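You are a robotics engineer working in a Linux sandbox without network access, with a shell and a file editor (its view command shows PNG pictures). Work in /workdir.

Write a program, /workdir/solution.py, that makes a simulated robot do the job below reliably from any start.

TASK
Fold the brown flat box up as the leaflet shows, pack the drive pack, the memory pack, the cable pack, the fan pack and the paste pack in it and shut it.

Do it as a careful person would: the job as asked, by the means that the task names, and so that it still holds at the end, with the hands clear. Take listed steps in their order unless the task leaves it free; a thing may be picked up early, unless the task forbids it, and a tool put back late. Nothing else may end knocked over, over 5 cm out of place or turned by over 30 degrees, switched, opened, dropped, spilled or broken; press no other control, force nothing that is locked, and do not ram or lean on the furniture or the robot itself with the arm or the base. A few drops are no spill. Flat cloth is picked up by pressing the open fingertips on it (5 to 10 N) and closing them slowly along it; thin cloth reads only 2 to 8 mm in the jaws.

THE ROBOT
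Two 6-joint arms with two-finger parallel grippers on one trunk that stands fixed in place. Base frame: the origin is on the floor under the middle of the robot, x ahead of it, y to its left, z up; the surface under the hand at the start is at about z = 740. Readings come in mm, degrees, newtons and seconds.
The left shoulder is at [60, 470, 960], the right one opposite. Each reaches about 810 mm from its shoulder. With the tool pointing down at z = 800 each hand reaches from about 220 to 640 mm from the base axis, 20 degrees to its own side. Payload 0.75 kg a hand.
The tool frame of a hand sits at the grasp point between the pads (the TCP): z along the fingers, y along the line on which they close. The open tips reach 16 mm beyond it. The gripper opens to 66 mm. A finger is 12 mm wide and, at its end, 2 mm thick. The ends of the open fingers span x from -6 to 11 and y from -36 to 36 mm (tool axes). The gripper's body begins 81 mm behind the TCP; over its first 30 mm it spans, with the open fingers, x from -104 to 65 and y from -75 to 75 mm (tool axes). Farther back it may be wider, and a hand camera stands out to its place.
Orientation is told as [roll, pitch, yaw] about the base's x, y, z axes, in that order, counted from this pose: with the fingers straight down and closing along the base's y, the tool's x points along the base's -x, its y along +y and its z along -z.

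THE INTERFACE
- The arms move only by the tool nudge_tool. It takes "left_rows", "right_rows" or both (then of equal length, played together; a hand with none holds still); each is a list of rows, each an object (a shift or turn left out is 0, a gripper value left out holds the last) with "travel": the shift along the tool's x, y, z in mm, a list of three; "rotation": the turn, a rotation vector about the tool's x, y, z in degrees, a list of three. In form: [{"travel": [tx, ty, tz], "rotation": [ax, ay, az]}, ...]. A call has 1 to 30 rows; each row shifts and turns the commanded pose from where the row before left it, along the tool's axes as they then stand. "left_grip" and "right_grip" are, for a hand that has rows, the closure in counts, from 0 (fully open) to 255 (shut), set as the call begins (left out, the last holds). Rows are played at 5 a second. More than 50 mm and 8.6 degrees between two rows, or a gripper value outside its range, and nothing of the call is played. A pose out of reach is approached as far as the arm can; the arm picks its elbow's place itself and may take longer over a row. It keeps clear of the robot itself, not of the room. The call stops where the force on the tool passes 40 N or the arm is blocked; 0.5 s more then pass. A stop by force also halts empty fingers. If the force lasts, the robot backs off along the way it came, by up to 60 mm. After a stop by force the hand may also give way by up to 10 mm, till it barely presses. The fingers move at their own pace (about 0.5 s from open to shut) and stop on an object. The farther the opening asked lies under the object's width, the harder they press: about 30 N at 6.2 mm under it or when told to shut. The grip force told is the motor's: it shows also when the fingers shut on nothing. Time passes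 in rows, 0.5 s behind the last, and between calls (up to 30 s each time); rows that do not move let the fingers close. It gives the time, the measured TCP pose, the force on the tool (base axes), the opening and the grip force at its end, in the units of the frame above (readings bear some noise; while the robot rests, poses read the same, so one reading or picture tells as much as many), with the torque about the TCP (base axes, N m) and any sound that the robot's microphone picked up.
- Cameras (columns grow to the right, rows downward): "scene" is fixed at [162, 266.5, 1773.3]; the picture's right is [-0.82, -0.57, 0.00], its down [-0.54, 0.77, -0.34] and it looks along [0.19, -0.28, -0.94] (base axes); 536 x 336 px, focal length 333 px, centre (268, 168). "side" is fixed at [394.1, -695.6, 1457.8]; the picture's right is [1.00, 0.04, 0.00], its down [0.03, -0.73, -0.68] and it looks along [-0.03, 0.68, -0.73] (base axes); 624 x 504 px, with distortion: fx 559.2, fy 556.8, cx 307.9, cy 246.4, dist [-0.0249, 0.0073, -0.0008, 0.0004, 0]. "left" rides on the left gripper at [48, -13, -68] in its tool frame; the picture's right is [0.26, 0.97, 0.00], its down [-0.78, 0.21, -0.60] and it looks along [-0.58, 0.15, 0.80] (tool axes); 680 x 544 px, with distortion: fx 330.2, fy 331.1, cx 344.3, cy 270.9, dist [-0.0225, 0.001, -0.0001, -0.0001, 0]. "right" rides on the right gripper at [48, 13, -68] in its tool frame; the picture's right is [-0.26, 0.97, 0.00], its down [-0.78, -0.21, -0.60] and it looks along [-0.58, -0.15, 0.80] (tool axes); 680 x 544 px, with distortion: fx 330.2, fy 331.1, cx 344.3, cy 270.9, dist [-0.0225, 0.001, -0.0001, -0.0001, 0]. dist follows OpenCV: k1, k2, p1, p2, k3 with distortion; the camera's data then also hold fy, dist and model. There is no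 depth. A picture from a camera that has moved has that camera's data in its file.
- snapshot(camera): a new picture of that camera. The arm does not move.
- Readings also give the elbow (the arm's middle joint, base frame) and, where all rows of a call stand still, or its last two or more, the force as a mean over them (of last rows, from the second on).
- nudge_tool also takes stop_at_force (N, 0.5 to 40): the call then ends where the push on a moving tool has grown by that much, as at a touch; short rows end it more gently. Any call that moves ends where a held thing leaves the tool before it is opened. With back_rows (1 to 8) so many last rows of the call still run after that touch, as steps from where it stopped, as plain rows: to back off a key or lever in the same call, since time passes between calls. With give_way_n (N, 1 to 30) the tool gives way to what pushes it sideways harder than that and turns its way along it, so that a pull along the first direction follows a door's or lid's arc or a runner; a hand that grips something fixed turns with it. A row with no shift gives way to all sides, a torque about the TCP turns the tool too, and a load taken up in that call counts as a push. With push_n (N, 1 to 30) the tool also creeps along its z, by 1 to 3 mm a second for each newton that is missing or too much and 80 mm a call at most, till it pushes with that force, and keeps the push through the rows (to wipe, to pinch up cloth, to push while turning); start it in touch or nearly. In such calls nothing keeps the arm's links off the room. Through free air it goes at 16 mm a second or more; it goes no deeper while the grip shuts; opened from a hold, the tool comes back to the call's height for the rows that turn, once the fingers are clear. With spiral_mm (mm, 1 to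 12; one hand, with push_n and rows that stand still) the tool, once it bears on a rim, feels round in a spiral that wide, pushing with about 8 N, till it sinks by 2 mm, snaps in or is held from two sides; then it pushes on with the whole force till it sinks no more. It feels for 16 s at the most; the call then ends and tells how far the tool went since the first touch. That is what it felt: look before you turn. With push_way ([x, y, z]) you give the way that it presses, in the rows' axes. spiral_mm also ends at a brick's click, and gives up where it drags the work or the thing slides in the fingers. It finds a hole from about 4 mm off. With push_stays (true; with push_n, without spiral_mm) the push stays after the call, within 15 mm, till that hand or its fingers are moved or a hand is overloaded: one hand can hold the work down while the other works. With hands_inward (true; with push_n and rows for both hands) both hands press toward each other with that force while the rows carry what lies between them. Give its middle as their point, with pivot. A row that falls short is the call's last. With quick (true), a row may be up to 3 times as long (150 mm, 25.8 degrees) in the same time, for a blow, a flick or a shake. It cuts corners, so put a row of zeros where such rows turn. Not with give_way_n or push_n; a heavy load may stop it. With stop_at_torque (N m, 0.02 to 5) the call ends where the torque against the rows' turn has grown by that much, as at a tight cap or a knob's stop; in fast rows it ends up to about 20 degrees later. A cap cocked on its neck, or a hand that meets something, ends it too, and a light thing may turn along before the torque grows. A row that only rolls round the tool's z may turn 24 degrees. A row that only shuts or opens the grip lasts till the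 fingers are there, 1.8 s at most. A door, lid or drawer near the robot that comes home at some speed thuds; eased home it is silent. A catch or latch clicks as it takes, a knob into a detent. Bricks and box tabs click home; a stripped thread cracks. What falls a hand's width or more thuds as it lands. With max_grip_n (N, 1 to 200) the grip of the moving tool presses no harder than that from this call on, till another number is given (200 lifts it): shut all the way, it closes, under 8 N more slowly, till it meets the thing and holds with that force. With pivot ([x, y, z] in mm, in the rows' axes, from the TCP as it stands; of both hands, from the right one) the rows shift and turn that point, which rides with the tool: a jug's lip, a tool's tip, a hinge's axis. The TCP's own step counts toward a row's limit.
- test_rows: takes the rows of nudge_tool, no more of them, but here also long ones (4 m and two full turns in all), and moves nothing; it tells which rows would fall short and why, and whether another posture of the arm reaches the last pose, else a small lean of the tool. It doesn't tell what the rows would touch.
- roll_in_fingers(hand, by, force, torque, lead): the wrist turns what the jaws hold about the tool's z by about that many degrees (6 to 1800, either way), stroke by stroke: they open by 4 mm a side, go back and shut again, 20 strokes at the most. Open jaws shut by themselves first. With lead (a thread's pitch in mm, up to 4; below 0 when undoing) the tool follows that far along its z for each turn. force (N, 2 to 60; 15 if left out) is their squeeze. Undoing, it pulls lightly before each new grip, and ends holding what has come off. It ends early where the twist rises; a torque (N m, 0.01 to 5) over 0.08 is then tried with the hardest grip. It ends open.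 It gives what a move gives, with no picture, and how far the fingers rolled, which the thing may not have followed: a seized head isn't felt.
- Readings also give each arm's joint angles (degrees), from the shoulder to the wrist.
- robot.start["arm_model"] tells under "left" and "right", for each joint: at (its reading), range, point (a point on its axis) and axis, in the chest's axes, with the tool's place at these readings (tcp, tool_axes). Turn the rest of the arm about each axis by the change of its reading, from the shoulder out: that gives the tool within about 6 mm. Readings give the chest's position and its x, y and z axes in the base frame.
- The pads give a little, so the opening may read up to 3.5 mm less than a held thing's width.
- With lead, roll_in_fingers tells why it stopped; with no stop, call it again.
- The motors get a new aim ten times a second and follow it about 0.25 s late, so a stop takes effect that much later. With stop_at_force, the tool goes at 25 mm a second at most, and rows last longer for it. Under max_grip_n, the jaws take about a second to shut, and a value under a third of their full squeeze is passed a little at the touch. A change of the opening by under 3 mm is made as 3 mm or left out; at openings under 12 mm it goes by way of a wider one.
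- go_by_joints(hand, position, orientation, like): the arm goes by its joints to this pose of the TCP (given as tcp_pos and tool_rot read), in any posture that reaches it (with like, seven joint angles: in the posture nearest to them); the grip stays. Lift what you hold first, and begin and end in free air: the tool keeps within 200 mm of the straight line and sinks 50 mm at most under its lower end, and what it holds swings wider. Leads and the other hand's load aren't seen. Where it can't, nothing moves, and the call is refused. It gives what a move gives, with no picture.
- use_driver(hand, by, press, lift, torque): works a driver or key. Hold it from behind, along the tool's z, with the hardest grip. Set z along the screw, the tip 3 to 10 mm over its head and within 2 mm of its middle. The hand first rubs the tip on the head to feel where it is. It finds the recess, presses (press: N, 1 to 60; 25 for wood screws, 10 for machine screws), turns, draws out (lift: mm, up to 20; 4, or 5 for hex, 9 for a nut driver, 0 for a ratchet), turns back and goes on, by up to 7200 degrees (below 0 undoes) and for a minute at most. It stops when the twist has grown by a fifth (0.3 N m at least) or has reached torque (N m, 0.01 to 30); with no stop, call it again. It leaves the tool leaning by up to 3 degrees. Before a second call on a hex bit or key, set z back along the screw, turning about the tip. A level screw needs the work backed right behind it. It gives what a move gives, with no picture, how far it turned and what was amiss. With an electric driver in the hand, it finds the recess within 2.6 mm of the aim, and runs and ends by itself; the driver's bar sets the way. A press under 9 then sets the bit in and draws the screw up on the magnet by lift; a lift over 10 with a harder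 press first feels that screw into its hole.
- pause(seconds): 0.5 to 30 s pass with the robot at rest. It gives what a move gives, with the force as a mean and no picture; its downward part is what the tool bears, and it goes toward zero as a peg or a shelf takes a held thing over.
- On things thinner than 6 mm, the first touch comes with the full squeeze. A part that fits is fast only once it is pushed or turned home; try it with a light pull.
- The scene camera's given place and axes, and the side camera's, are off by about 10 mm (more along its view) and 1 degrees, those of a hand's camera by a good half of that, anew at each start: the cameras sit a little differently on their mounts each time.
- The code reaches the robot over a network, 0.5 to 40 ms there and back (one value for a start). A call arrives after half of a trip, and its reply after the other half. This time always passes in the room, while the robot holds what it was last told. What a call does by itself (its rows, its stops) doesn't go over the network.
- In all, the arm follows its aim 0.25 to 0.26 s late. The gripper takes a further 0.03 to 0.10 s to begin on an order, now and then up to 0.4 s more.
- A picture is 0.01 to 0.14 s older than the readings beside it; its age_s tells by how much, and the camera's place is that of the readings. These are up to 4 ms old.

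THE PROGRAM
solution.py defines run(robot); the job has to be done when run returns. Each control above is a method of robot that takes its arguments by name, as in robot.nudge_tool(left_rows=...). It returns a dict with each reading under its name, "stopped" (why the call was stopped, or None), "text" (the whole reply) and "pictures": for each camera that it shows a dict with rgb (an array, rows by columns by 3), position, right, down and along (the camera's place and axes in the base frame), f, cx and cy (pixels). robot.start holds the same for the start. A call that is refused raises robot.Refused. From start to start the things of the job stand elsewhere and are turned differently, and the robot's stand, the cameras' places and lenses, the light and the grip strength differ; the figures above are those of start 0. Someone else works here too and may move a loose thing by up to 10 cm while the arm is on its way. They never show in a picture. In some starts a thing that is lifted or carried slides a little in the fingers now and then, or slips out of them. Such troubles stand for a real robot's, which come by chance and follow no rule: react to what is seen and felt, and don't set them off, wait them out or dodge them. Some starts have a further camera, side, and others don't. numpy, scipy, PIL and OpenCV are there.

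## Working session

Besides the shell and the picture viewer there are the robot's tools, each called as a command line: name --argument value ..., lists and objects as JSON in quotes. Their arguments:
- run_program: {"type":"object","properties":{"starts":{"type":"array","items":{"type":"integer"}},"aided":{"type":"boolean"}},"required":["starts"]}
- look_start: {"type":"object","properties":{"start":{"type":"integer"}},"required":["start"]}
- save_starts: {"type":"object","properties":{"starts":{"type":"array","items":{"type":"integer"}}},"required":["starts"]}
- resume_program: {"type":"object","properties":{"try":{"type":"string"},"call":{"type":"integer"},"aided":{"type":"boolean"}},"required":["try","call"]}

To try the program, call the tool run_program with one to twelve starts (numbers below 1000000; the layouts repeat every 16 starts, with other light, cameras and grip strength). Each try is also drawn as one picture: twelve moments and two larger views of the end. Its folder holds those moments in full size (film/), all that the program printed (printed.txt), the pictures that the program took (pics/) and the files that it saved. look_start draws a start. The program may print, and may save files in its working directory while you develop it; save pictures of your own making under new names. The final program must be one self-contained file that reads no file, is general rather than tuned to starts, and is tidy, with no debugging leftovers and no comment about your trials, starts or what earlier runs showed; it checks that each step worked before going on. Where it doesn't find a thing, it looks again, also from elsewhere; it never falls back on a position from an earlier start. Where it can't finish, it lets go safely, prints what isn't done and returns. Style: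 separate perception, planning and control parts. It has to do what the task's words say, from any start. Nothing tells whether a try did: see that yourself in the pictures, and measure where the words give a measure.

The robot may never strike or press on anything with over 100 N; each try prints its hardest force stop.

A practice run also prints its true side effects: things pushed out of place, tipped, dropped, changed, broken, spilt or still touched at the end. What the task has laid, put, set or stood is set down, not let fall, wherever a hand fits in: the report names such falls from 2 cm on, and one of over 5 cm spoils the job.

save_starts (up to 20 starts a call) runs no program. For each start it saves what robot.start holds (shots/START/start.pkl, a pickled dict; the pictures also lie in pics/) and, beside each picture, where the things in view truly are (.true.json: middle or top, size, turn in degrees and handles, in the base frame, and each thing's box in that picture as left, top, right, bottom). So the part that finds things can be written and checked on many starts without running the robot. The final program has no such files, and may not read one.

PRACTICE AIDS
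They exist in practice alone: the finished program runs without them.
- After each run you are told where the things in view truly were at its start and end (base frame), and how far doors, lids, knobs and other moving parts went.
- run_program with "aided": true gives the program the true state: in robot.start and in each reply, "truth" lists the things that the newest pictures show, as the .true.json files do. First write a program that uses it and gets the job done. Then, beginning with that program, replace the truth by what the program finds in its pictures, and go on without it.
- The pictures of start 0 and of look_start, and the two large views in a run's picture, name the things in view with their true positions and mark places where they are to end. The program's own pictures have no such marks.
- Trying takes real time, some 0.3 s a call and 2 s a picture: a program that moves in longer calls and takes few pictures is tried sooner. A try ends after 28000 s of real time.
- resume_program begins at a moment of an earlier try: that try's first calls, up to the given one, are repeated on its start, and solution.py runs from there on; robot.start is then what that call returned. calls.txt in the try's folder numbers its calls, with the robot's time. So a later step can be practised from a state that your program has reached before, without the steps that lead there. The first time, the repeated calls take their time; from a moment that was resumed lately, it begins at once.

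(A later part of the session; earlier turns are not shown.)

```bash
cd /workdir; cat src/b_see.py
```

```text
# ============================================================ perception

class Picture:
    """A camera's picture and lens; `given` is the camera's pose as the robot tells it."""

    def __init__(self, name, data):
        self.name = name
        self.rgb = cv2.GaussianBlur(np.asarray(data["rgb"], np.float32), (0, 0), 0.8)
        axes = np.column_stack([data["right"], data["down"], data["along"]])
        self.given = rigid(data["position"], Rotation.from_matrix(axes).as_matrix())
        self.focal = np.array([data["f"], data.get("fy", data["f"])], float)
        self.centre = np.array([data["cx"], data["cy"]], float)
        self.radial = (0.0, 0.0) if data.get("dist") is None else data["dist"][:2]
        self.size = np.array(self.rgb.shape[1::-1])
        self.warmth = (self.rgb[..., 0] - self.rgb[..., 2]) / (self.rgb.sum(2) + 10)
        self.brightness = self.rgb.max(2)
        self.hue = np.log((self.rgb[..., ::2] + 4) / (self.rgb[..., 1:2] + 4))

    def project(self, camera, points):
        """Pixels of points in space; points behind or far beside the camera land outside the picture."""
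        seen = (np.asarray(points, float) - camera[:3, 3]) @ camera[:3, :3]
        flat = seen[..., :2] / np.maximum(seen[..., 2:], 1.0)
        square = np.minimum((flat ** 2).sum(-1, keepdims=True), 3.0)
        return flat * (1 + self.radial[0] * square + self.radial[1] * square ** 2) * self.focal + self.centre

    def holds(self, pixels, margin=0):
        return ((pixels >= margin) & (pixels <= self.size - 1 - margin)).all(-1)


def sample(image, pixels, outside=np.nan):
    return map_coordinates(image, [pixels[..., 1], pixels[..., 0]], order=1, cval=outside)


def image_normals(picture, camera, points, tangents, outward):
    """Pixels of points on edges, and there the edges' outward normals in the picture."""
    pixels = picture.project(camera, points)
    along = picture.project(camera, points + tangents) - pixels
    normals = unit(along[:, ::-1] * [1, -1] + 1e-9)
    way = ((picture.project(camera, points + outward) - pixels) * normals).sum(1)
    return pixels, normals * np.where(way < 0, -1, 1)[:, None]


def find_edges(score, pixels, normals, reach, run=5):
    """How far along each normal the score drops from 1 to 0, nearest such place first; nan for none."""
    steps = np.arange(-reach - run, reach + run + 1)
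    profile = sample(score, pixels[:, None] + steps[None, :, None] * normals[:, None])

    def at(offset):
        return profile[:, run + offset:run + offset + 2 * reach]

    with np.errstate(invalid="ignore", divide="ignore"):
        crossing = (at(0) >= 0.5) & (at(1) < 0.5)
        for offset in (run - 1, run):
            crossing &= (at(1 - offset) > 0.62) & (at(offset) < 0.38)
        place = steps[run:run + 2 * reach] + (at(0) - 0.5) / (at(0) - at(1))
    best = np.where(crossing, np.abs(place), np.inf).argmin(1)
    rows = np.arange(len(pixels))
    return np.where(crossing[rows, best], place[rows, best], np.nan)


def edge_samples(outline, spacing):
    """Points along a polyline, with its direction at each."""
    points, ways = [], []
    for start, end in zip(outline[:-1], outline[1:]):
        length = np.linalg.norm(end - start)
        count = int(length // spacing)
        for share in (np.arange(count) + 0.5) / max(count, 1):
            points.append(start + share * (end - start))
            ways.append((end - start) / length)
    return np.array(points).reshape(-1, 3), np.array(ways).reshape(-1, 3)


# The open fingers' outlines in the right tool's frame, as its camera sees them.
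FINGER_OUTLINES = np.array([[[14.0, -44.2, -9.4], [8.6, -33.3, 16.4], [-1.0, -32.6, 15.2], [-14.8, -36.6, -22.0]],
                            [[-14.0, 36.1, -22.0], [-0.6, 32.4, 14.6], [9.2, 32.8, 15.5], [14.4, 43.2, -9.5]]])


def measure_mount(hand, pictures, mount):
    """How a hand's camera really sits on it, from the dark fingers in its pictures: change and covariance."""
    grey = np.percentile([picture.brightness for picture in pictures], 65, axis=0)
    dark, light = np.percentile(grey, (12, 70))
    score = np.clip((light - grey) / (light - dark), -0.2, 1.2)
    points, tangents, outward = [], [], []
    for outline in FINGER_OUTLINES * [1, MIRROR[hand], 1]:
        found, ways = edge_samples(outline, 2.0)
        points.append(found)
        tangents.append(ways)
        outward.append(unit(found - (0.7 * outline[1:3].mean(0) + 0.3 * outline[[0, 3]].mean(0))))
    points, tangents, outward = (np.vstack(part) for part in (points, tangents, outward))
    lens = pictures[0]
    _, normals = image_normals(lens, mount, points, tangents, outward)
    shifts = np.array(list(itertools.product(np.arange(-20, 21, 1.6), repeat=3)))
    pixels = lens.project(mount, points - (shifts @ mount[:3, :3].T)[:, None])
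    contrast = sample(score, pixels - 5 * normals, 0.5) - sample(score, pixels + 5 * normals, 0.5)
    change = np.r_[shifts[contrast.mean(1).argmax()], 0, 0, 0]
    spread = np.array([10, 10, 10, 0.45, 0.45, 0.45])
    for reach in (10, 5, 4):
        pixels, normals = image_normals(lens, nudged(mount, change), points, tangents, outward)
        offsets = find_edges(score, pixels, normals, reach, run=4)
        good = np.isfinite(offsets)
        if good.sum() < 20:
            return np.zeros(6), np.diag(spread ** 2)

        def misses(values):
            moved = lens.project(nudged(mount, values), points) - pixels
            return np.r_[((moved * normals).sum(1) - offsets)[good] / 1.5, values / spread]

        result = least_squares(misses, change, loss="soft_l1")
        change = result.x
    return change, np.linalg.inv(result.jac.T @ result.jac) + np.diag([0.4, 0.4, 0.4, 0, 0, 0]) ** 2


def panel_samples(name):
    corners = SLABS[name][:len(SLABS[name]) // 2]
    return edge_samples(np.vstack([corners, corners[:1]]), 6.0)


def panel_surface(name):
    """Points all over a panel."""
    outline = SLABS[name][:len(SLABS[name]) // 2, :2].astype(np.float32)
    low, high = outline.min(0), outline.max(0)
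    inside = [(u, v, 0) for u in np.arange(low[0] + 7, high[0], 14) for v in np.arange(low[1] + 7, high[1], 14)
              if cv2.pointPolygonTest(outline, (float(u), float(v)), False) > 0]
    return np.vstack([panel_samples(name)[0], np.reshape(inside, (-1, 3))]) + Z * CARD / 2


EDGES = {name: panel_samples(name) for name in PANELS}
SURFACE = {name: panel_surface(name) for name in PANELS}


def draw_solids(picture, camera, solids, shrink=1):
    """A mask of convex solids, each given by its corners."""
    mask = np.zeros(picture.size[::-1] // shrink, np.uint8)
    for corners in solids:
        depth = (corners - camera[:3, 3]) @ camera[:3, 2] - 15.0
        if depth.min() < 0:
            front, behind = np.nonzero(depth > 0)[0], np.nonzero(depth <= 0)[0]
            cuts = [corners[i] + (corners[j] - corners[i]) * depth[i] / (depth[i] - depth[j])
                    for i in front for j in behind]
            corners = np.array([*corners[front], *cuts])
        if len(corners):
            pixels = np.clip((picture.project(camera, corners) + 0.5) / shrink - 0.5, -3e4, 3e4)
            cv2.fillConvexPoly(mask, cv2.convexHull(np.round(pixels * 8).astype(np.int32)), 1, shift=3)
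    return mask


class Scene:
    """What is known of the arms' and cameras' errors, the box's place and its creases, as one Gaussian."""

    JOINTS = {"left": slice(0, 6), "right": slice(6, 12)}
    CAMERA = {"left": slice(12, 18), "right": slice(18, 24), "scene": slice(24, 30)}
    PLACE = slice(30, 33)
    ANGLE = {name: 33 + i for i, name in enumerate(CREASES)}
    JITTER = slice(33 + len(CREASES), 39 + len(CREASES))          # of the camera, in one picture

    def __init__(self, start):
        self.mean = np.zeros(self.JITTER.stop)
        spread = np.full(self.JITTER.stop, 0.02)
        self.mount = {}
        for hand in HANDS:
            self.mount[hand] = inverse(read_pose(start, hand)) @ Picture(hand, start["pictures"][hand]).given
            spread[self.JOINTS[hand]] = [1.0, 0.7, 0.7, 2.5, 2.0, 1.5]
            spread[self.CAMERA[hand]] = [8, 8, 8, 0.5, 0.5, 0.5]
        spread[self.CAMERA["scene"]] = [10, 10, 18, 1, 1, 1]
        self.covariance = np.diag(spread ** 2)
        self.tones, self.table_hue = {}, {}
        self.leaflet, self.bare = None, np.zeros((0, 2))      # its frame, and the points where the table is empty
        self.carried = {}                             # which pack a hand holds
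        self.loose, self.packed = {}, {}              # the packs' frames: in the base frame, and in the box's

    # ---- what is believed

    @property
    def place(self):
        return self.mean[self.PLACE].copy()

    @property
    def frame(self):
        return box_frame(*self.place)

    @property
    def angles(self):
        return {name: self.mean[index] for name, index in self.ANGLE.items()}

    @property
    def panels(self):
        return fold(self.frame, self.angles)

    def solids(self, frame=None, angles=None):
        poses = fold(self.frame if frame is None else frame, {**self.angles, **(angles or {})})
        return [apply(poses[name], SLABS[name]) for name in PANELS]

    def obstacles(self, without=()):
        """Points on the leaflet and on the loose packs."""
        points = [apply(frame, pack_points(name)) for name, frame in self.loose.items() if name not in without]
        return np.vstack([np.zeros((0, 3)), *points] + ([] if self.leaflet is None else [apply(self.leaflet, LEAFLET)]))

    def supposing(self, place=None, angles=None):
        """A copy with the box elsewhere or folded otherwise."""
        scene = copy.copy(self)
        scene.mean, scene.covariance = self.mean.copy(), self.covariance.copy()
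        scene.mean[self.PLACE] = self.place if place is None else place
        for name, angle in (angles or {}).items():
            scene.mean[self.ANGLE[name]] = angle
        return scene

    def joint_errors(self, hand):
        return self.mean[self.JOINTS[hand]]

    def true_joints(self, picture):
        return solve(picture.name, picture.given @ inverse(self.mount[picture.name])) + self.joint_errors(picture.name)

    def camera(self, picture):
        """Where the camera really stood."""
        pose = picture.given
        if picture.name in HANDS:
            pose = forward(picture.name, self.true_joints(picture))[0] @ self.mount[picture.name]
        return nudged(pose, self.mean[self.CAMERA[picture.name]] + self.mean[self.JITTER])

    def assume(self, part, mean, covariance):
        """Forget what was known of this part of the state."""
        index = np.atleast_1d(np.arange(len(self.mean))[part])
        self.mean[index] = mean
        self.covariance[index, :] = 0
        self.covariance[:, index] = 0
        self.covariance[np.ix_(index, index)] = covariance

    def expect_place(self, place=None, shift=8.0, swing=3.0):
        self.assume(self.PLACE, self.place if place is None else place, np.diag([shift, shift, swing]) ** 2)

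    def expect_angle(self, name, angle, spread=4.0):
        self.assume(self.ANGLE[name], angle, spread ** 2)

    # ---- telling card from table

    def learn_tones(self, pictures):
        """Note how warm table and card look to a camera, from where the box is believed to lie."""
        card, table, hues = [], [], []
        for picture in pictures:
            mask = draw_solids(picture, self.camera(picture), self.solids())
            lit = picture.brightness > 0.5 * np.percentile(picture.brightness, 70)
            around = cv2.dilate(mask, np.ones((picture.size[0] // 8,) * 2, np.uint8)) > mask
            card.append(picture.warmth[(mask > 0) & lit])
            table.append(picture.warmth[around & lit])
            hues.append(picture.hue[around & lit])
        card, table = np.median(np.concatenate(card)), np.concatenate(table)
        blue = table < np.percentile(table, 10) + 0.06
        self.tones[pictures[0].name] = np.median(table[blue]), card
        self.table_hue[pictures[0].name] = np.median(np.concatenate(hues)[blue], axis=0)

    def cardness(self, picture):
        """1 on card, 0 on the table and nan where the picture is too dark to tell."""
        table, card = self.tones[picture.name]
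        brightness = picture.brightness
        score = (picture.warmth - table) / (card - table)
        return np.where(brightness > 0.3 * np.percentile(brightness, 75), score, np.nan)

    def votes(self, picture, shrink):
        score = np.nan_to_num(self.cardness(picture), nan=0.5)
        votes = (np.abs(score - 1) < 0.3).astype(np.float32) - (score < 0.3)
        return cv2.resize(votes, tuple(picture.size // shrink), interpolation=cv2.INTER_AREA)

    def agreement(self, pictures, choices):
        """For each choice of (place, angles): how well its outline fits the card seen in the pictures."""
        totals = np.zeros(len(choices))
        for picture in pictures:
            shrink = 1 if picture.name == "scene" else 4
            votes, camera = self.votes(picture, shrink), self.camera(picture)
            for i, (place, angles) in enumerate(choices):
                mask = draw_solids(picture, camera, self.solids(box_frame(*place), angles), shrink)
                totals[i] += votes[mask > 0].sum()
        return totals

    # ---- fitting

    def outline(self, picture, camera):
        """The points on the box's outline in this picture: panel numbers, points, pixels and normals."""
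        poses, parts = self.panels, []
        for number, name in enumerate(PANELS):
            points, tangents = EDGES[name]
            outward = np.cross(tangents, Z)
            view = apply(inverse(poses[name]), camera[:3, 3]) - points
            upper = ((view * outward).sum(1) > 0) != (view[:, 2] > 0)
            axes = poses[name][:3, :3].T
            bulge = outward + np.where(upper, 1, -1)[:, None] * Z
            parts.append((np.full(len(points), number), apply(poses[name], points + upper[:, None] * CARD * Z),
                          tangents @ axes, bulge @ axes))
        numbers, points, tangents, outward = (np.concatenate(part) for part in zip(*parts))
        pixels, normals = image_normals(picture, camera, points, tangents, outward)
        depth = (points - camera[:3, 3]) @ camera[:3, 2]
        keep = picture.holds(pixels, 6) & (depth > 40)
        mask = draw_solids(picture, camera, self.solids()).astype(np.float32)
        gap = np.clip(4 * picture.focal[0] / np.maximum(depth, 40), 2.5, 12)[:, None]
        keep &= sample(mask, pixels + gap * normals, 0) + sample(mask, pixels + 2.5 * normals, 0) < 0.5
        return numbers[keep], points[keep], pixels[keep], normals[keep], depth[keep]

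    def sensitivity(self, picture, camera, numbers, points, pixels, normals):
        """How far each outline point moves along its normal for a unit change in each part of the state."""
        slope = np.column_stack([((picture.project(camera, points + 0.1 * axis) - pixels) * normals).sum(1) * 10
                                 for axis in (X, Y, Z)])

        def swing(axis, about):
            return np.radians((np.cross(axis, points - about) * slope).sum(1))

        rows = np.zeros((len(points), len(self.mean)))
        own = np.column_stack([slope @ camera[:3, :3]] + [swing(axis, camera[:3, 3]) for axis in camera[:3, :3].T])
        rows[:, self.CAMERA[picture.name]] = rows[:, self.JITTER] = -own
        if picture.name in HANDS:
            _, axes, centres = forward(picture.name, self.true_joints(picture))
            rows[:, self.JOINTS[picture.name]] = -np.column_stack([swing(*joint) for joint in zip(axes, centres)])
        rows[:, self.PLACE] = np.column_stack([slope[:, :2], swing(Z, self.frame[:3, 3])])
        poses = self.panels
        for number, name in enumerate(PANELS):
            while name != "floor":
                point, axis = crease_line(name)
                moved = swing(poses[name][:3, :3] @ axis, apply(poses[name], point))
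                rows[numbers == number, self.ANGLE[name]] = moved[numbers == number]
                name = PANELS[name][0]
        return rows

    def fit(self, picture):
        """Bring the belief in line with the box's outline in a picture; tells how many points fit and don't."""
        jitter = [0.3] * 3 + [0.02] * 3 if picture.name == "scene" else [0.6] * 3 + [0.15] * 3
        self.assume(self.JITTER, 0, np.diag(jitter) ** 2)
        score, run = self.cardness(picture), 3 if picture.name == "scene" else 5
        prior, weight = self.mean.copy(), np.linalg.inv(self.covariance)
        doubt, information, fitting = None, weight, np.zeros(0, bool)
        for _ in range(9):
            camera = self.camera(picture)
            numbers, points, pixels, normals, depth = self.outline(picture, camera)
            if len(points) < 8:
                break
            rows = self.sensitivity(picture, camera, numbers, points, pixels, normals)
            noise = np.hypot(0.5, 0.7 * picture.focal[0] / depth)
            if doubt is None:
                doubt = np.percentile(np.sqrt(((rows @ self.covariance) * rows).sum(1)), 90)
            offsets = find_edges(score, pixels, normals, int(np.clip(3 * doubt, 4, 60)), run)
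            found = np.isfinite(offsets)
            rows, offsets, noise = rows[found], offsets[found], noise[found]
            width, step = np.maximum(noise, 0.5 * doubt), np.zeros(len(prior))
            for _ in range(4):
                trust = 0.4 / width ** 2 / (1 + ((offsets - rows @ step) / (1.5 * width)) ** 2)
                information = weight + (rows.T * trust) @ rows
                step = np.linalg.solve(information, (rows.T * trust) @ offsets + weight @ (prior - self.mean))
            self.mean += step
            fitting = np.abs(offsets - rows @ step) < 2 * noise
            doubt *= 0.55
        good, bad = int(fitting.sum()), int((~fitting).sum())
        if good < 15 or bad > 0.6 * good:
            self.mean = prior
            return 0, bad
        self.covariance = np.linalg.inv(information)
        self.mean[self.JITTER] = 0
        return good, bad
```

```bash
cd /workdir; cat src/b_see2.py src/d_move.py src/e_job.py
```

```text
# ---- finding things on the table

# How far red and blue stand over green in each thing, as logarithms beside the table's: the two ends of a range.
HUES = {"table": ((0, 0), (-0.03, 0.03)), "card": ((0.37, -0.38), (0.41, -0.44)), "paste": ((0.19, -0.11), (0.23, -0.15)),
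        "drive": ((-0.12, 0.26), (-0.4, 0.45)), "memory": ((-0.36, -0.24), (-0.4, -0.65)),
        "cable": ((0.37, -0.58), (0.42, -1.7)), "fan": ((0.9, 0.15), (1.1, -0.3))}
SHINE = {"drive": 0.9, "memory": 0.8, "cable": 1.3, "fan": 1.1, "paste": 1.4}     # their brightness beside the table's
WORKTOP = box_frame(480, 0, 0), 330, 670          # the middle and half the size of the part of the table that is searched


def hue_distance(hue, name):
    start, end = np.array(HUES[name], np.float32)
    share = np.clip((hue - start) @ (end - start) / np.sum((end - start) ** 2), 0, 1)
    return np.linalg.norm(hue - start - share[..., None] * (end - start), axis=-1)


class Chart:
    """A picture laid out flat on a grid in the xy plane of a frame."""

    def __init__(self, scene, picture, frame, half_x, half_y, cell):
        self.frame, self.cell, self.table_hue = frame, cell, scene.table_hue.get(picture.name)
        self.grid = np.stack(np.meshgrid(np.arange(-half_x, half_x, cell), np.arange(-half_y, half_y, cell), [0.0]), -1)[:, :, 0]
        self.pixels = picture.project(scene.camera(picture), apply(frame, self.grid)).astype(np.float32)
        self.hue, self.brightness = self.lay_out(picture.hue), self.lay_out(picture.brightness)
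        self.lit = self.brightness > 0.3 * np.percentile(picture.brightness, 75)

    def lay_out(self, image):
        return cv2.remap(image.astype(np.float32), self.pixels, None, cv2.INTER_LINEAR)

    def like(self, *names):
        """1 where the hue is that of one of these things, 0 where it is that of another or too dark to tell."""
        distances = {name: hue_distance(self.hue - self.table_hue, name) for name in HUES}
        own = np.min([distances.pop(name) for name in names], axis=0)
        other = np.min(list(distances.values()), axis=0)
        return np.clip((other / (other + own + 1e-6) - 0.3) / 0.4, 0, 1) * self.lit

    def shining(self, name, ground):
        """Like the top of a pack, in hue and in brightness beside the ground around it."""
        window = (int(110 / self.cell),) * 2
        usual = (cv2.blur(self.brightness * ground, window) + 0.1) / (cv2.blur(ground, window) + 0.001)
        return self.like(name) * np.clip((self.brightness / usual / SHINE[name] - 0.45) / 0.3, 0, 1)

    def patch(self, reach, yaw):
        """The coordinates, in a thing's own turned frame, of the cells round its middle."""
        steps = np.arange(-int(reach / self.cell), int(reach / self.cell) + 1) * self.cell
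        x, y = np.meshgrid(steps, steps)
        return x * cos(yaw) + y * sin(yaw), y * cos(yaw) - x * sin(yaw)

    def band(self, distance, low, high):
        """A stencil of the cells whose distance lies between these two."""
        return np.clip(0.5 + np.minimum(distance - low, high - distance) / self.cell, 0, 1)

    def best(self, terms, yaws):
        """Where, and turned how, the means of some layers under their stencils add up to most: that sum and the frame."""
        best = (-np.inf, None)
        for yaw in yaws:
            total = sum(cv2.filter2D(layer.astype(np.float32), -1, (stencil / np.abs(stencil).sum()).astype(np.float32),
                                     borderType=cv2.BORDER_CONSTANT) for layer, stencil in terms(yaw))
            at = np.unravel_index(total.argmax(), total.shape)
            if total[at] > best[0]:
                best = (float(total[at]), self.frame @ rigid(self.grid[at], rotation(Z * yaw)))
        return best


def place_of(frame):
    return np.array([*frame[:2, 3], heading_of(frame)])


def search_box(scene, picture, yaws):
    """The best match anywhere on the table for the box as it is believed to be folded: its score and its place."""
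    chart, eye = Chart(scene, picture, *WORKTOP, 4.0), scene.camera(picture)[:3, 3]
    warmth = chart.lay_out(picture.warmth)
    middle = chart.lit & (np.abs(chart.grid[..., 0] + 40) < 140) & (np.abs(chart.grid[..., 1]) < 500)
    table, card = scene.tones.get(picture.name) or np.percentile(warmth[middle], (20, 80))
    score = np.where(chart.lit, (warmth - table) / (card - table), 0.5)
    votes = (np.abs(score - 1) < 0.3).astype(np.float32) - (score < 0.3)

    def terms(yaw):
        mask = np.zeros((201, 201), np.uint8)
        for corners in scene.solids(box_frame(*scene.place[:2], yaw)):
            shadow = eye + (corners - eye) * (eye[2] - TABLE) / (eye[2] - corners[:, 2:])
            cells = (shadow[:, :2] - scene.place[:2]) / chart.cell + 100
            cv2.fillConvexPoly(mask, cv2.convexHull(np.round(cells).astype(np.int32)), 1)
        return [(votes, 2.0 * mask - cv2.dilate(mask, np.ones((11, 11), np.uint8)))]

    score, frame = chart.best(terms, yaws)
    return score, place_of(frame)


def search_leaflet(scene, picture):
    """The best match for the leaflet's white foot: its score and its frame."""
    chart = Chart(scene, picture, box_frame(670, 0, 0), 190, 480, 4.0)
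    paper = chart.like("paste") * (chart.brightness > 0.6 * np.percentile(chart.brightness, 60))

    def terms(yaw):
        x, y = chart.patch(250, yaw)
        outside = np.maximum(-x, np.abs(y) - 210)
        return [(paper, chart.band(outside, -12, 0) * (x < 24) - chart.band(outside, 0, 12) * (x < 0))]

    return chart.best(terms, range(-24, 25, 2))


def match_pack(scene, picture, name, frame, half, cell, yaws):
    """The best match for a pack that stands on the xy plane of a frame: its score and its frame."""
    width, length, height = PACKS[name]
    chart = Chart(scene, picture, frame @ rigid(Z * height), *half, cell)
    ground = chart.like("table", "card")
    top = chart.shining(name, ground)
    if name == "paste" and scene.leaflet is not None:
        on_leaflet = apply(inverse(scene.leaflet) @ chart.frame, chart.grid)
        top *= (on_leaflet[..., 0] < -12) | (np.abs(on_leaflet[..., 1]) > 290)

    def terms(yaw):
        x, y = chart.patch(math.hypot(width, length) / 2 + 20, yaw)
        outside = np.maximum(np.abs(x) - width / 2, np.abs(y) - length / 2)
        return [(top, chart.band(outside, -8, 0)), (-top, chart.band(outside, 0, 7)),
                (0.4 * (ground - 1), chart.band(outside, 7, 16))]

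    score, found = chart.best(terms, yaws)
    return score, found @ rigid(Z * -height)


def search_pack(scene, picture, name):
    return match_pack(scene, picture, name, WORKTOP[0], WORKTOP[1:], 3.0, range(0, 180, 10))


def locate_pack(scene, picture, name, near, reach):
    """Look for a pack within this reach of a frame, and measure it: the match's score and the pack's frame."""
    _, rough = match_pack(scene, picture, name, near, (reach + 60,) * 2, 2.5, range(-90, 90, 8))
    return match_pack(scene, picture, name, rough, (75, 75), 1.0, np.arange(-6, 7, 1.5))


def bare_table(scene, pictures):
    """The points of the table on which nothing lies."""
    blue = seen = 0
    for picture in pictures:
        chart = Chart(scene, picture, *WORKTOP, 6.0)
        blue = blue + np.maximum(chart.like("table"), (chart.brightness > 235) & (chart.hue[..., 0] < -0.03))
        seen = seen + chart.lit
    return apply(chart.frame, chart.grid[blue > 0.55 * seen + 0.1])[:, :2]


# ============================================================ control

SAG = np.array([0.0, 0.95, 0.45, 0.0, 0.0, 0.0])
STICTION = np.array([0.12, 0.68, 0.38, 0.15, 0.2, 0.2])
NO_FORCE = np.zeros(3)


def divided(start, stations):
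    """These stations {hand: pose}, with more between those that are too far apart for one row."""
    result = []
    for end in stations:
        gaps = [apart(start[hand], end[hand]) for hand in end]
        parts = max(1, *(math.ceil(max(distance / 49, angle / 8.5)) for distance, angle in gaps))
        result += [{hand: between(start[hand], end[hand], (i + 1) / parts) for hand in end} for i in range(parts)]
        start = end
    return result


def steps(poses):
    """The rows that lead from the first of these poses through the others."""
    changes = [inverse(before) @ after for before, after in zip(poses, poses[1:])]
    return [{"travel": change[:3, 3].tolist(), "rotation": rotation_vector(change[:3, :3]).tolist()} for change in changes]


class Arm:
    """One arm's command: where it should truly be, and what it is told so as to get there."""

    def __init__(self, hand, scene):
        self.hand, self.scene = hand, scene
        self.aim = None                   # the pose that the robot was last told
        self.goal = None                  # where the tool is meant to be
        self.force = NO_FORCE             # what it is meant to exert there
        self.contact = TIP
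        self.way = np.zeros(6)            # which way each joint last turned, -1 to 1
        self.lag = np.array([SAG + STICTION, SAG - STICTION])
        self.reading = self.joints = None

    def read(self, reply):
        self.reading = read_pose(reply, self.hand)
        joints = solve(self.hand, self.reading)
        self.joints = np.delete(np.array(reply[self.hand + "_joint angles"], float), 2)
        if joints is not None and np.abs(joints - self.joints).max() < 1:
            self.joints = joints

    @property
    def true_joints(self):
        return self.joints + self.scene.joint_errors(self.hand)

    @property
    def pose(self):
        return forward(self.hand, self.true_joints)[0]

    @property
    def balls(self):
        return balls(self.hand, self.pose, self.true_joints)

    def rest_here(self):
        self.goal, self.force = self.pose, NO_FORCE

    def joints_for(self, pose):
        joints = solve(self.hand, pose)
        if joints is None:
            raise Failed(f"the {self.hand} hand can't reach far enough")
        return joints

    def aim_for(self, joints, change, force):
        """The pose to command so that the joints, turning by `change`, get here and exert this force."""
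        self.way = np.clip(self.way + change / 0.12, -1, 1)
        lag = self.lag[0] + (self.lag[1] - self.lag[0]) * (self.way + 1) / 2
        give = joint_load(self.hand, joints, force, self.contact) / JOINT_STIFFNESS
        told = joints - self.scene.joint_errors(self.hand) - lag + give
        return forward(self.hand, np.clip(told, JOINT_RANGE[0] - 2, JOINT_RANGE[1] + 2))[0]

    def learn_lag(self):
        """After a move through free air, note how far each joint stayed behind its command."""
        told = solve(self.hand, self.aim)
        for side, chosen in enumerate((self.way < -0.99, self.way > 0.99)):
            if told is not None:
                usual = SAG + (1 - 2 * side) * STICTION
                learnt = np.clip(self.lag[side] + 0.7 * (self.joints - told - self.lag[side]), usual - 0.7, usual + 0.7)
                self.lag[side, chosen] = learnt[chosen]


class Arms:
    """Moves the two arms in true coordinates, and takes pictures."""

    def __init__(self, robot, scene):
        self.robot, self.scene = robot, scene
        self.arm = {hand: Arm(hand, scene) for hand in HANDS}
        self.reply = None
        self.heard = ""
        self.take(robot.start)

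    def __getitem__(self, hand):
        return self.arm[hand]

    def take(self, reply):
        self.reply = {key: value for key, value in reply.items() if key != "pictures"}
        self.heard += " ".join(line for line in reply.get("text", "").split("\n") if "sound" in line or "hear" in line)
        for arm in self.arm.values():
            arm.read(reply)

    def wait(self, seconds):
        self.take(self.robot.pause(seconds=seconds))

    def opening(self, hand):
        return self.reply[hand + "_grip_width"]

    def picture(self, camera):
        return Picture(camera, self.robot.snapshot(camera=camera)["pictures"][camera])

    def swing(self, hand, pose):
        """Go there by the joints; this also makes the robot's command known exactly."""
        arm = self[hand]
        joints = arm.joints_for(pose)
        aim = arm.aim_for(joints, joints - arm.true_joints, NO_FORCE)
        angles = Rotation.from_matrix(aim[:3, :3] @ TOOL_AT_ZERO).as_euler("xyz", degrees=True)
        self.take(self.robot.go_by_joints(hand=hand, position=aim[:3, 3].tolist(), orientation=angles.tolist(),
                                          like=np.insert(joints, 2, 0.0).tolist()))
        arm.aim, arm.goal, arm.force = aim, pose, NO_FORCE

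    def play(self, aims, openings=None, **options):
        """Command these poses, one a row. A stop ends the step, unless it was only for something leaving the fingers."""
        aims = {**{hand: [self[hand].aim] for hand in openings or ()}, **aims}
        grips = {hand + "_grip": round(255 * (1 - width / WIDEST)) for hand, width in (openings or {}).items()}
        stations = [{hand: poses[min(i, len(poses) - 1)] for hand, poses in aims.items()}
                    for i in range(max(len(poses) for poses in aims.values()))]
        while stations:
            stations = divided({hand: self[hand].aim for hand in stations[0]}, stations)
            batch, before = stations[:30], {hand: self[hand].aim for hand in HANDS}
            rows = {hand + "_rows": steps([before[hand]] + [station[hand] for station in batch]) for hand in batch[0]}
            self.take(self.robot.nudge_tool(**rows, **grips, **options))
            stopped = self.reply["stopped"]
            for hand in HANDS:
                self[hand].aim = self[hand].reading if stopped else batch[-1].get(hand, before[hand])
            if stopped and "left the tool" in self.reply["text"]:
                row = re.search(r"in row (\d+)", self.reply["text"])
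                stations = [{**before, **station} for station in stations[min(int(row[1]) if row else 30, len(batch)) - 1:]]
            elif stopped or "as far as the arm can" in self.reply["text"]:
                raise Failed(f"the arms were stopped ({stopped or 'out of reach'})")
            else:
                stations = stations[30:]

    def move(self, paths, step=25.0, forces=None, free=False, **options):
        """Lead the tools along straight lines through these poses, while their forces go over to `forces`."""
        paths = {hand: [self[hand].goal, *(path if isinstance(path, list) else [path])] for hand, path in paths.items()}
        legs = max(len(path) for path in paths.values()) - 1
        paths = {hand: path + path[-1:] * (legs + 1 - len(path)) for hand, path in paths.items()}
        counts = [max(1, *(math.ceil(max(distance / step, angle / min(7.5, 0.6 * step)))
                           for distance, angle in (apart(*path[leg:leg + 2]) for path in paths.values())))
                  for leg in range(legs)]
        aims = {}
        for hand, path in paths.items():
            arm = self[hand]
            poses = [between(*path[leg:leg + 2], (i + 1) / count) for leg, count in enumerate(counts) for i in range(count)]
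            wanted = np.asarray((forces or {}).get(hand, arm.force), float)
            if wanted.ndim == 1:
                poses += poses[-1:] * (len(poses) == 1 and not np.array_equal(wanted, arm.force))
                pushes = [(arm.force + wanted) / 2] + [wanted] * (len(poses) - 1)
            else:
                wanted = np.vstack([arm.force, wanted])
                pushes = [wanted[leg] + (wanted[leg + 1] - wanted[leg]) * (i + 1) / count
                          for leg, count in enumerate(counts) for i in range(count)]
            joints = [arm.true_joints if free else arm.joints_for(arm.goal)] + [arm.joints_for(pose) for pose in poses]
            aims[hand] = [arm.aim_for(after, after - before, push) for before, after, push in zip(joints, joints[1:], pushes)]
            arm.goal, arm.force = path[-1], pushes[-1]
        self.play(aims, **options)
        for hand in paths if free else ():
            self[hand].learn_lag()

    def press(self, hand, pose, newtons):
        """Set the tool down on something at about this pose, and lean on it from the height at which it comes to rest."""
        arm = self[hand]
        self.move({hand: pose}, 3.0, {hand: -Z * 6})
        arm.goal = moved(pose, Z * np.clip(apply(arm.pose, TIP)[2] - apply(pose, TIP)[2], -4, 8))
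        self.move({hand: arm.goal}, forces={hand: -Z * newtons})

    def bear_down(self, hand, newtons):
        """Lean on what the tool holds or meets, and follow it down until it gives way no more."""
        arm = self[hand]
        for _ in range(4):
            height = arm.pose[2, 3]
            arm.goal = moved(arm.goal, Z * (height + 2.5 - arm.goal[2, 3]))
            self.move({hand: [moved(arm.goal, Z * -2.5)] * 3}, forces={hand: -Z * newtons})
            if height - arm.pose[2, 3] < 2:
                return

    def settle(self, *hands, within=0.8):
        """Trim the commands until these free hands stand at their goals."""
        for _ in range(3):
            misses = {hand: apart(self[hand].pose @ rigid(TIP), self[hand].goal @ rigid(TIP)) for hand in hands}
            off = [hand for hand, (distance, angle) in misses.items() if distance > within or angle > 0.6 * within]
            if not off:
                return
            self.move({hand: self[hand].goal for hand in off}, free=True)

    def travel(self, targets, **options):
        """Go through free air to these poses, by a way that is clear."""
        starts = {hand: self[hand].goal for hand in HANDS}
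        for stage in Space(self.scene).route(starts, targets, {hand: self.opening(hand) for hand in HANDS}):
            paths = {hand: joint_path(hand, self[hand].goal, pose, 4) for hand, pose in stage.items()
                     if max(apart(self[hand].goal, pose)) > 1}
            if paths:
                self.move(paths, 42.0, {hand: NO_FORCE for hand in paths}, free=True, **options)

    def grip(self, hand, opening, squeeze=200, rows=1):
        """Open or shut one hand where it stands."""
        self.play({hand: [self[hand].aim] * rows}, {hand: opening}, max_grip_n=squeeze)
        return self.opening(hand)


# ============================================================ the job

HOLDING = 21.0                    # N with which one hand holds the box down
DRAWING = 9.0                     # N with which it presses to draw the box along
PINNING = 18.0                    # N with which it pins a flat panel
EDGE_PUSH = 7.0                   # N on the edge of a flat panel, so that the fingertip takes it along
PACK_GRIP = 15.0                  # N with which a pack is held
SETTING = 5.0                     # s for which a crease is held over, to take its set


class Job:
    def __init__(self, robot):
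        self.scene = Scene(robot.start)
        self.arms = Arms(robot, self.scene)
        self.first_picture = Picture("scene", robot.start["pictures"]["scene"])
        self.locked = False                           # whether the front wall's tabs are home
        self.tries = collections.Counter()
        self.doubtful = ()                            # the creases that the current step works on

    # ---- looking

    def calibrate(self):
        """Find the blank, and learn the arms' and cameras' errors by looking at it from several poses."""
        scene, arms = self.scene, self.arms
        for hand in HANDS:
            arms.swing(hand, parked(hand))
        overview = arms.picture("scene")
        scene.expect_place(HOME)
        score, place = search_box(scene, overview, range(0, 360, 3))
        if score < 0.35:
            raise Failed("the flat box was not found")
        scene.expect_place(place, 25.0, 4.0)
        scene.learn_tones([overview])
        scene.fit(overview)
        scene.leaflet = max((search_leaflet(scene, picture) for picture in (overview, self.first_picture)), key=by_score)[1]
        middle = apply(scene.frame, (0, 70, 0)) * [0.5, 0.5, 1] + [205, 0, 0]
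        views = [((-70, -210, 190), (0.15, 0.2), 50), ((-50, -130, 120), (0.1, 0.6), -10),
                 ((40, -150, 110), (0.5, 0.5), -70), ((60, -220, 160), (0.0, 0.1), 120),
                 ((20, -140, 130), (0.3, 0.35), 175), ((0, -200, 170), (0.45, 0.1), 85)]
        pictures = {hand: [] for hand in HANDS}
        for offset, lean, heading in views:
            poses = {hand: facing(middle + np.multiply(offset, [1, sign, 1]), (lean[0], lean[1] * sign, -1), heading * sign)
                     for hand, sign in MIRROR.items()}
            poses = {hand: pose for hand, pose in poses.items() if Space(scene).room(hand, pose) > 0}
            if poses:
                arms.travel(poses)
            for hand in poses:
                pictures[hand].append(arms.picture(hand))
        for hand in HANDS:
            scene.assume(scene.CAMERA[hand], *measure_mount(hand, pictures[hand], scene.mount[hand]))
            scene.learn_tones(pictures[hand])
        for pair in itertools.zip_longest(*pictures.values()):
            for picture in filter(None, pair):
                scene.fit(picture)
        scene.fit(overview)
        scene.leaflet = max((search_leaflet(scene, picture) for picture in (overview, self.first_picture)), key=by_score)[1]
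        for hand in HANDS:
            arms[hand].rest_here()
        pictures = [self.first_picture, overview, *self.look_around(0)]
        scene.bare = bare_table(scene, pictures)
        self.find_packs(PACKS, pictures)

    def look_around(self, turn_number):
        """Pictures of the table on both sides of the box, from one of several places."""
        x, y, heading = ((265, 400, 0), (300, 300, 35), (330, 480, -45), (430, 330, -150))[turn_number % 4]
        self.arms.travel({hand: facing((x, -sign * y, TABLE + 250), -Z, -sign * heading) for hand, sign in MIRROR.items()},
                         openings=dict.fromkeys(HANDS, WIDEST))
        return [self.arms.picture(camera) for camera in (*HANDS, "scene")]

    def find_packs(self, names, pictures):
        """Note where these packs lie, as far as the pictures show them."""
        for name in names:
            score, frame = max((search_pack(self.scene, picture, name) for picture in pictures), key=by_score)
            log('find', name, round(score, 2), place_of(frame))  # DEV
            if score > 0.42:
                self.scene.loose[name] = frame

    def look_at_box(self, *cameras):
        """Refresh the box's place from these cameras."""
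        self.scene.expect_place()
        pictures = [self.arms.picture(camera) for camera in cameras]
        for picture in pictures:
            self.scene.fit(picture)
        return pictures

    def survey(self, doubtful=()):
        """Look the box over with all cameras; the creases named may stand at any angle."""
        scene, arms = self.scene, self.arms
        on_lid = any(name in family("back") for name in doubtful)
        target = apply(scene.frame, (0, 150 if on_lid else 0, 0))
        arms.travel({hand: viewing_pose(Space(scene), hand, target) for hand in HANDS}, openings=dict.fromkeys(HANDS, WIDEST))
        pictures = [arms.picture(camera) for camera in (*HANDS, "scene")]
        SURVEY(self, pictures, doubtful)  # DEV
        return pictures
```

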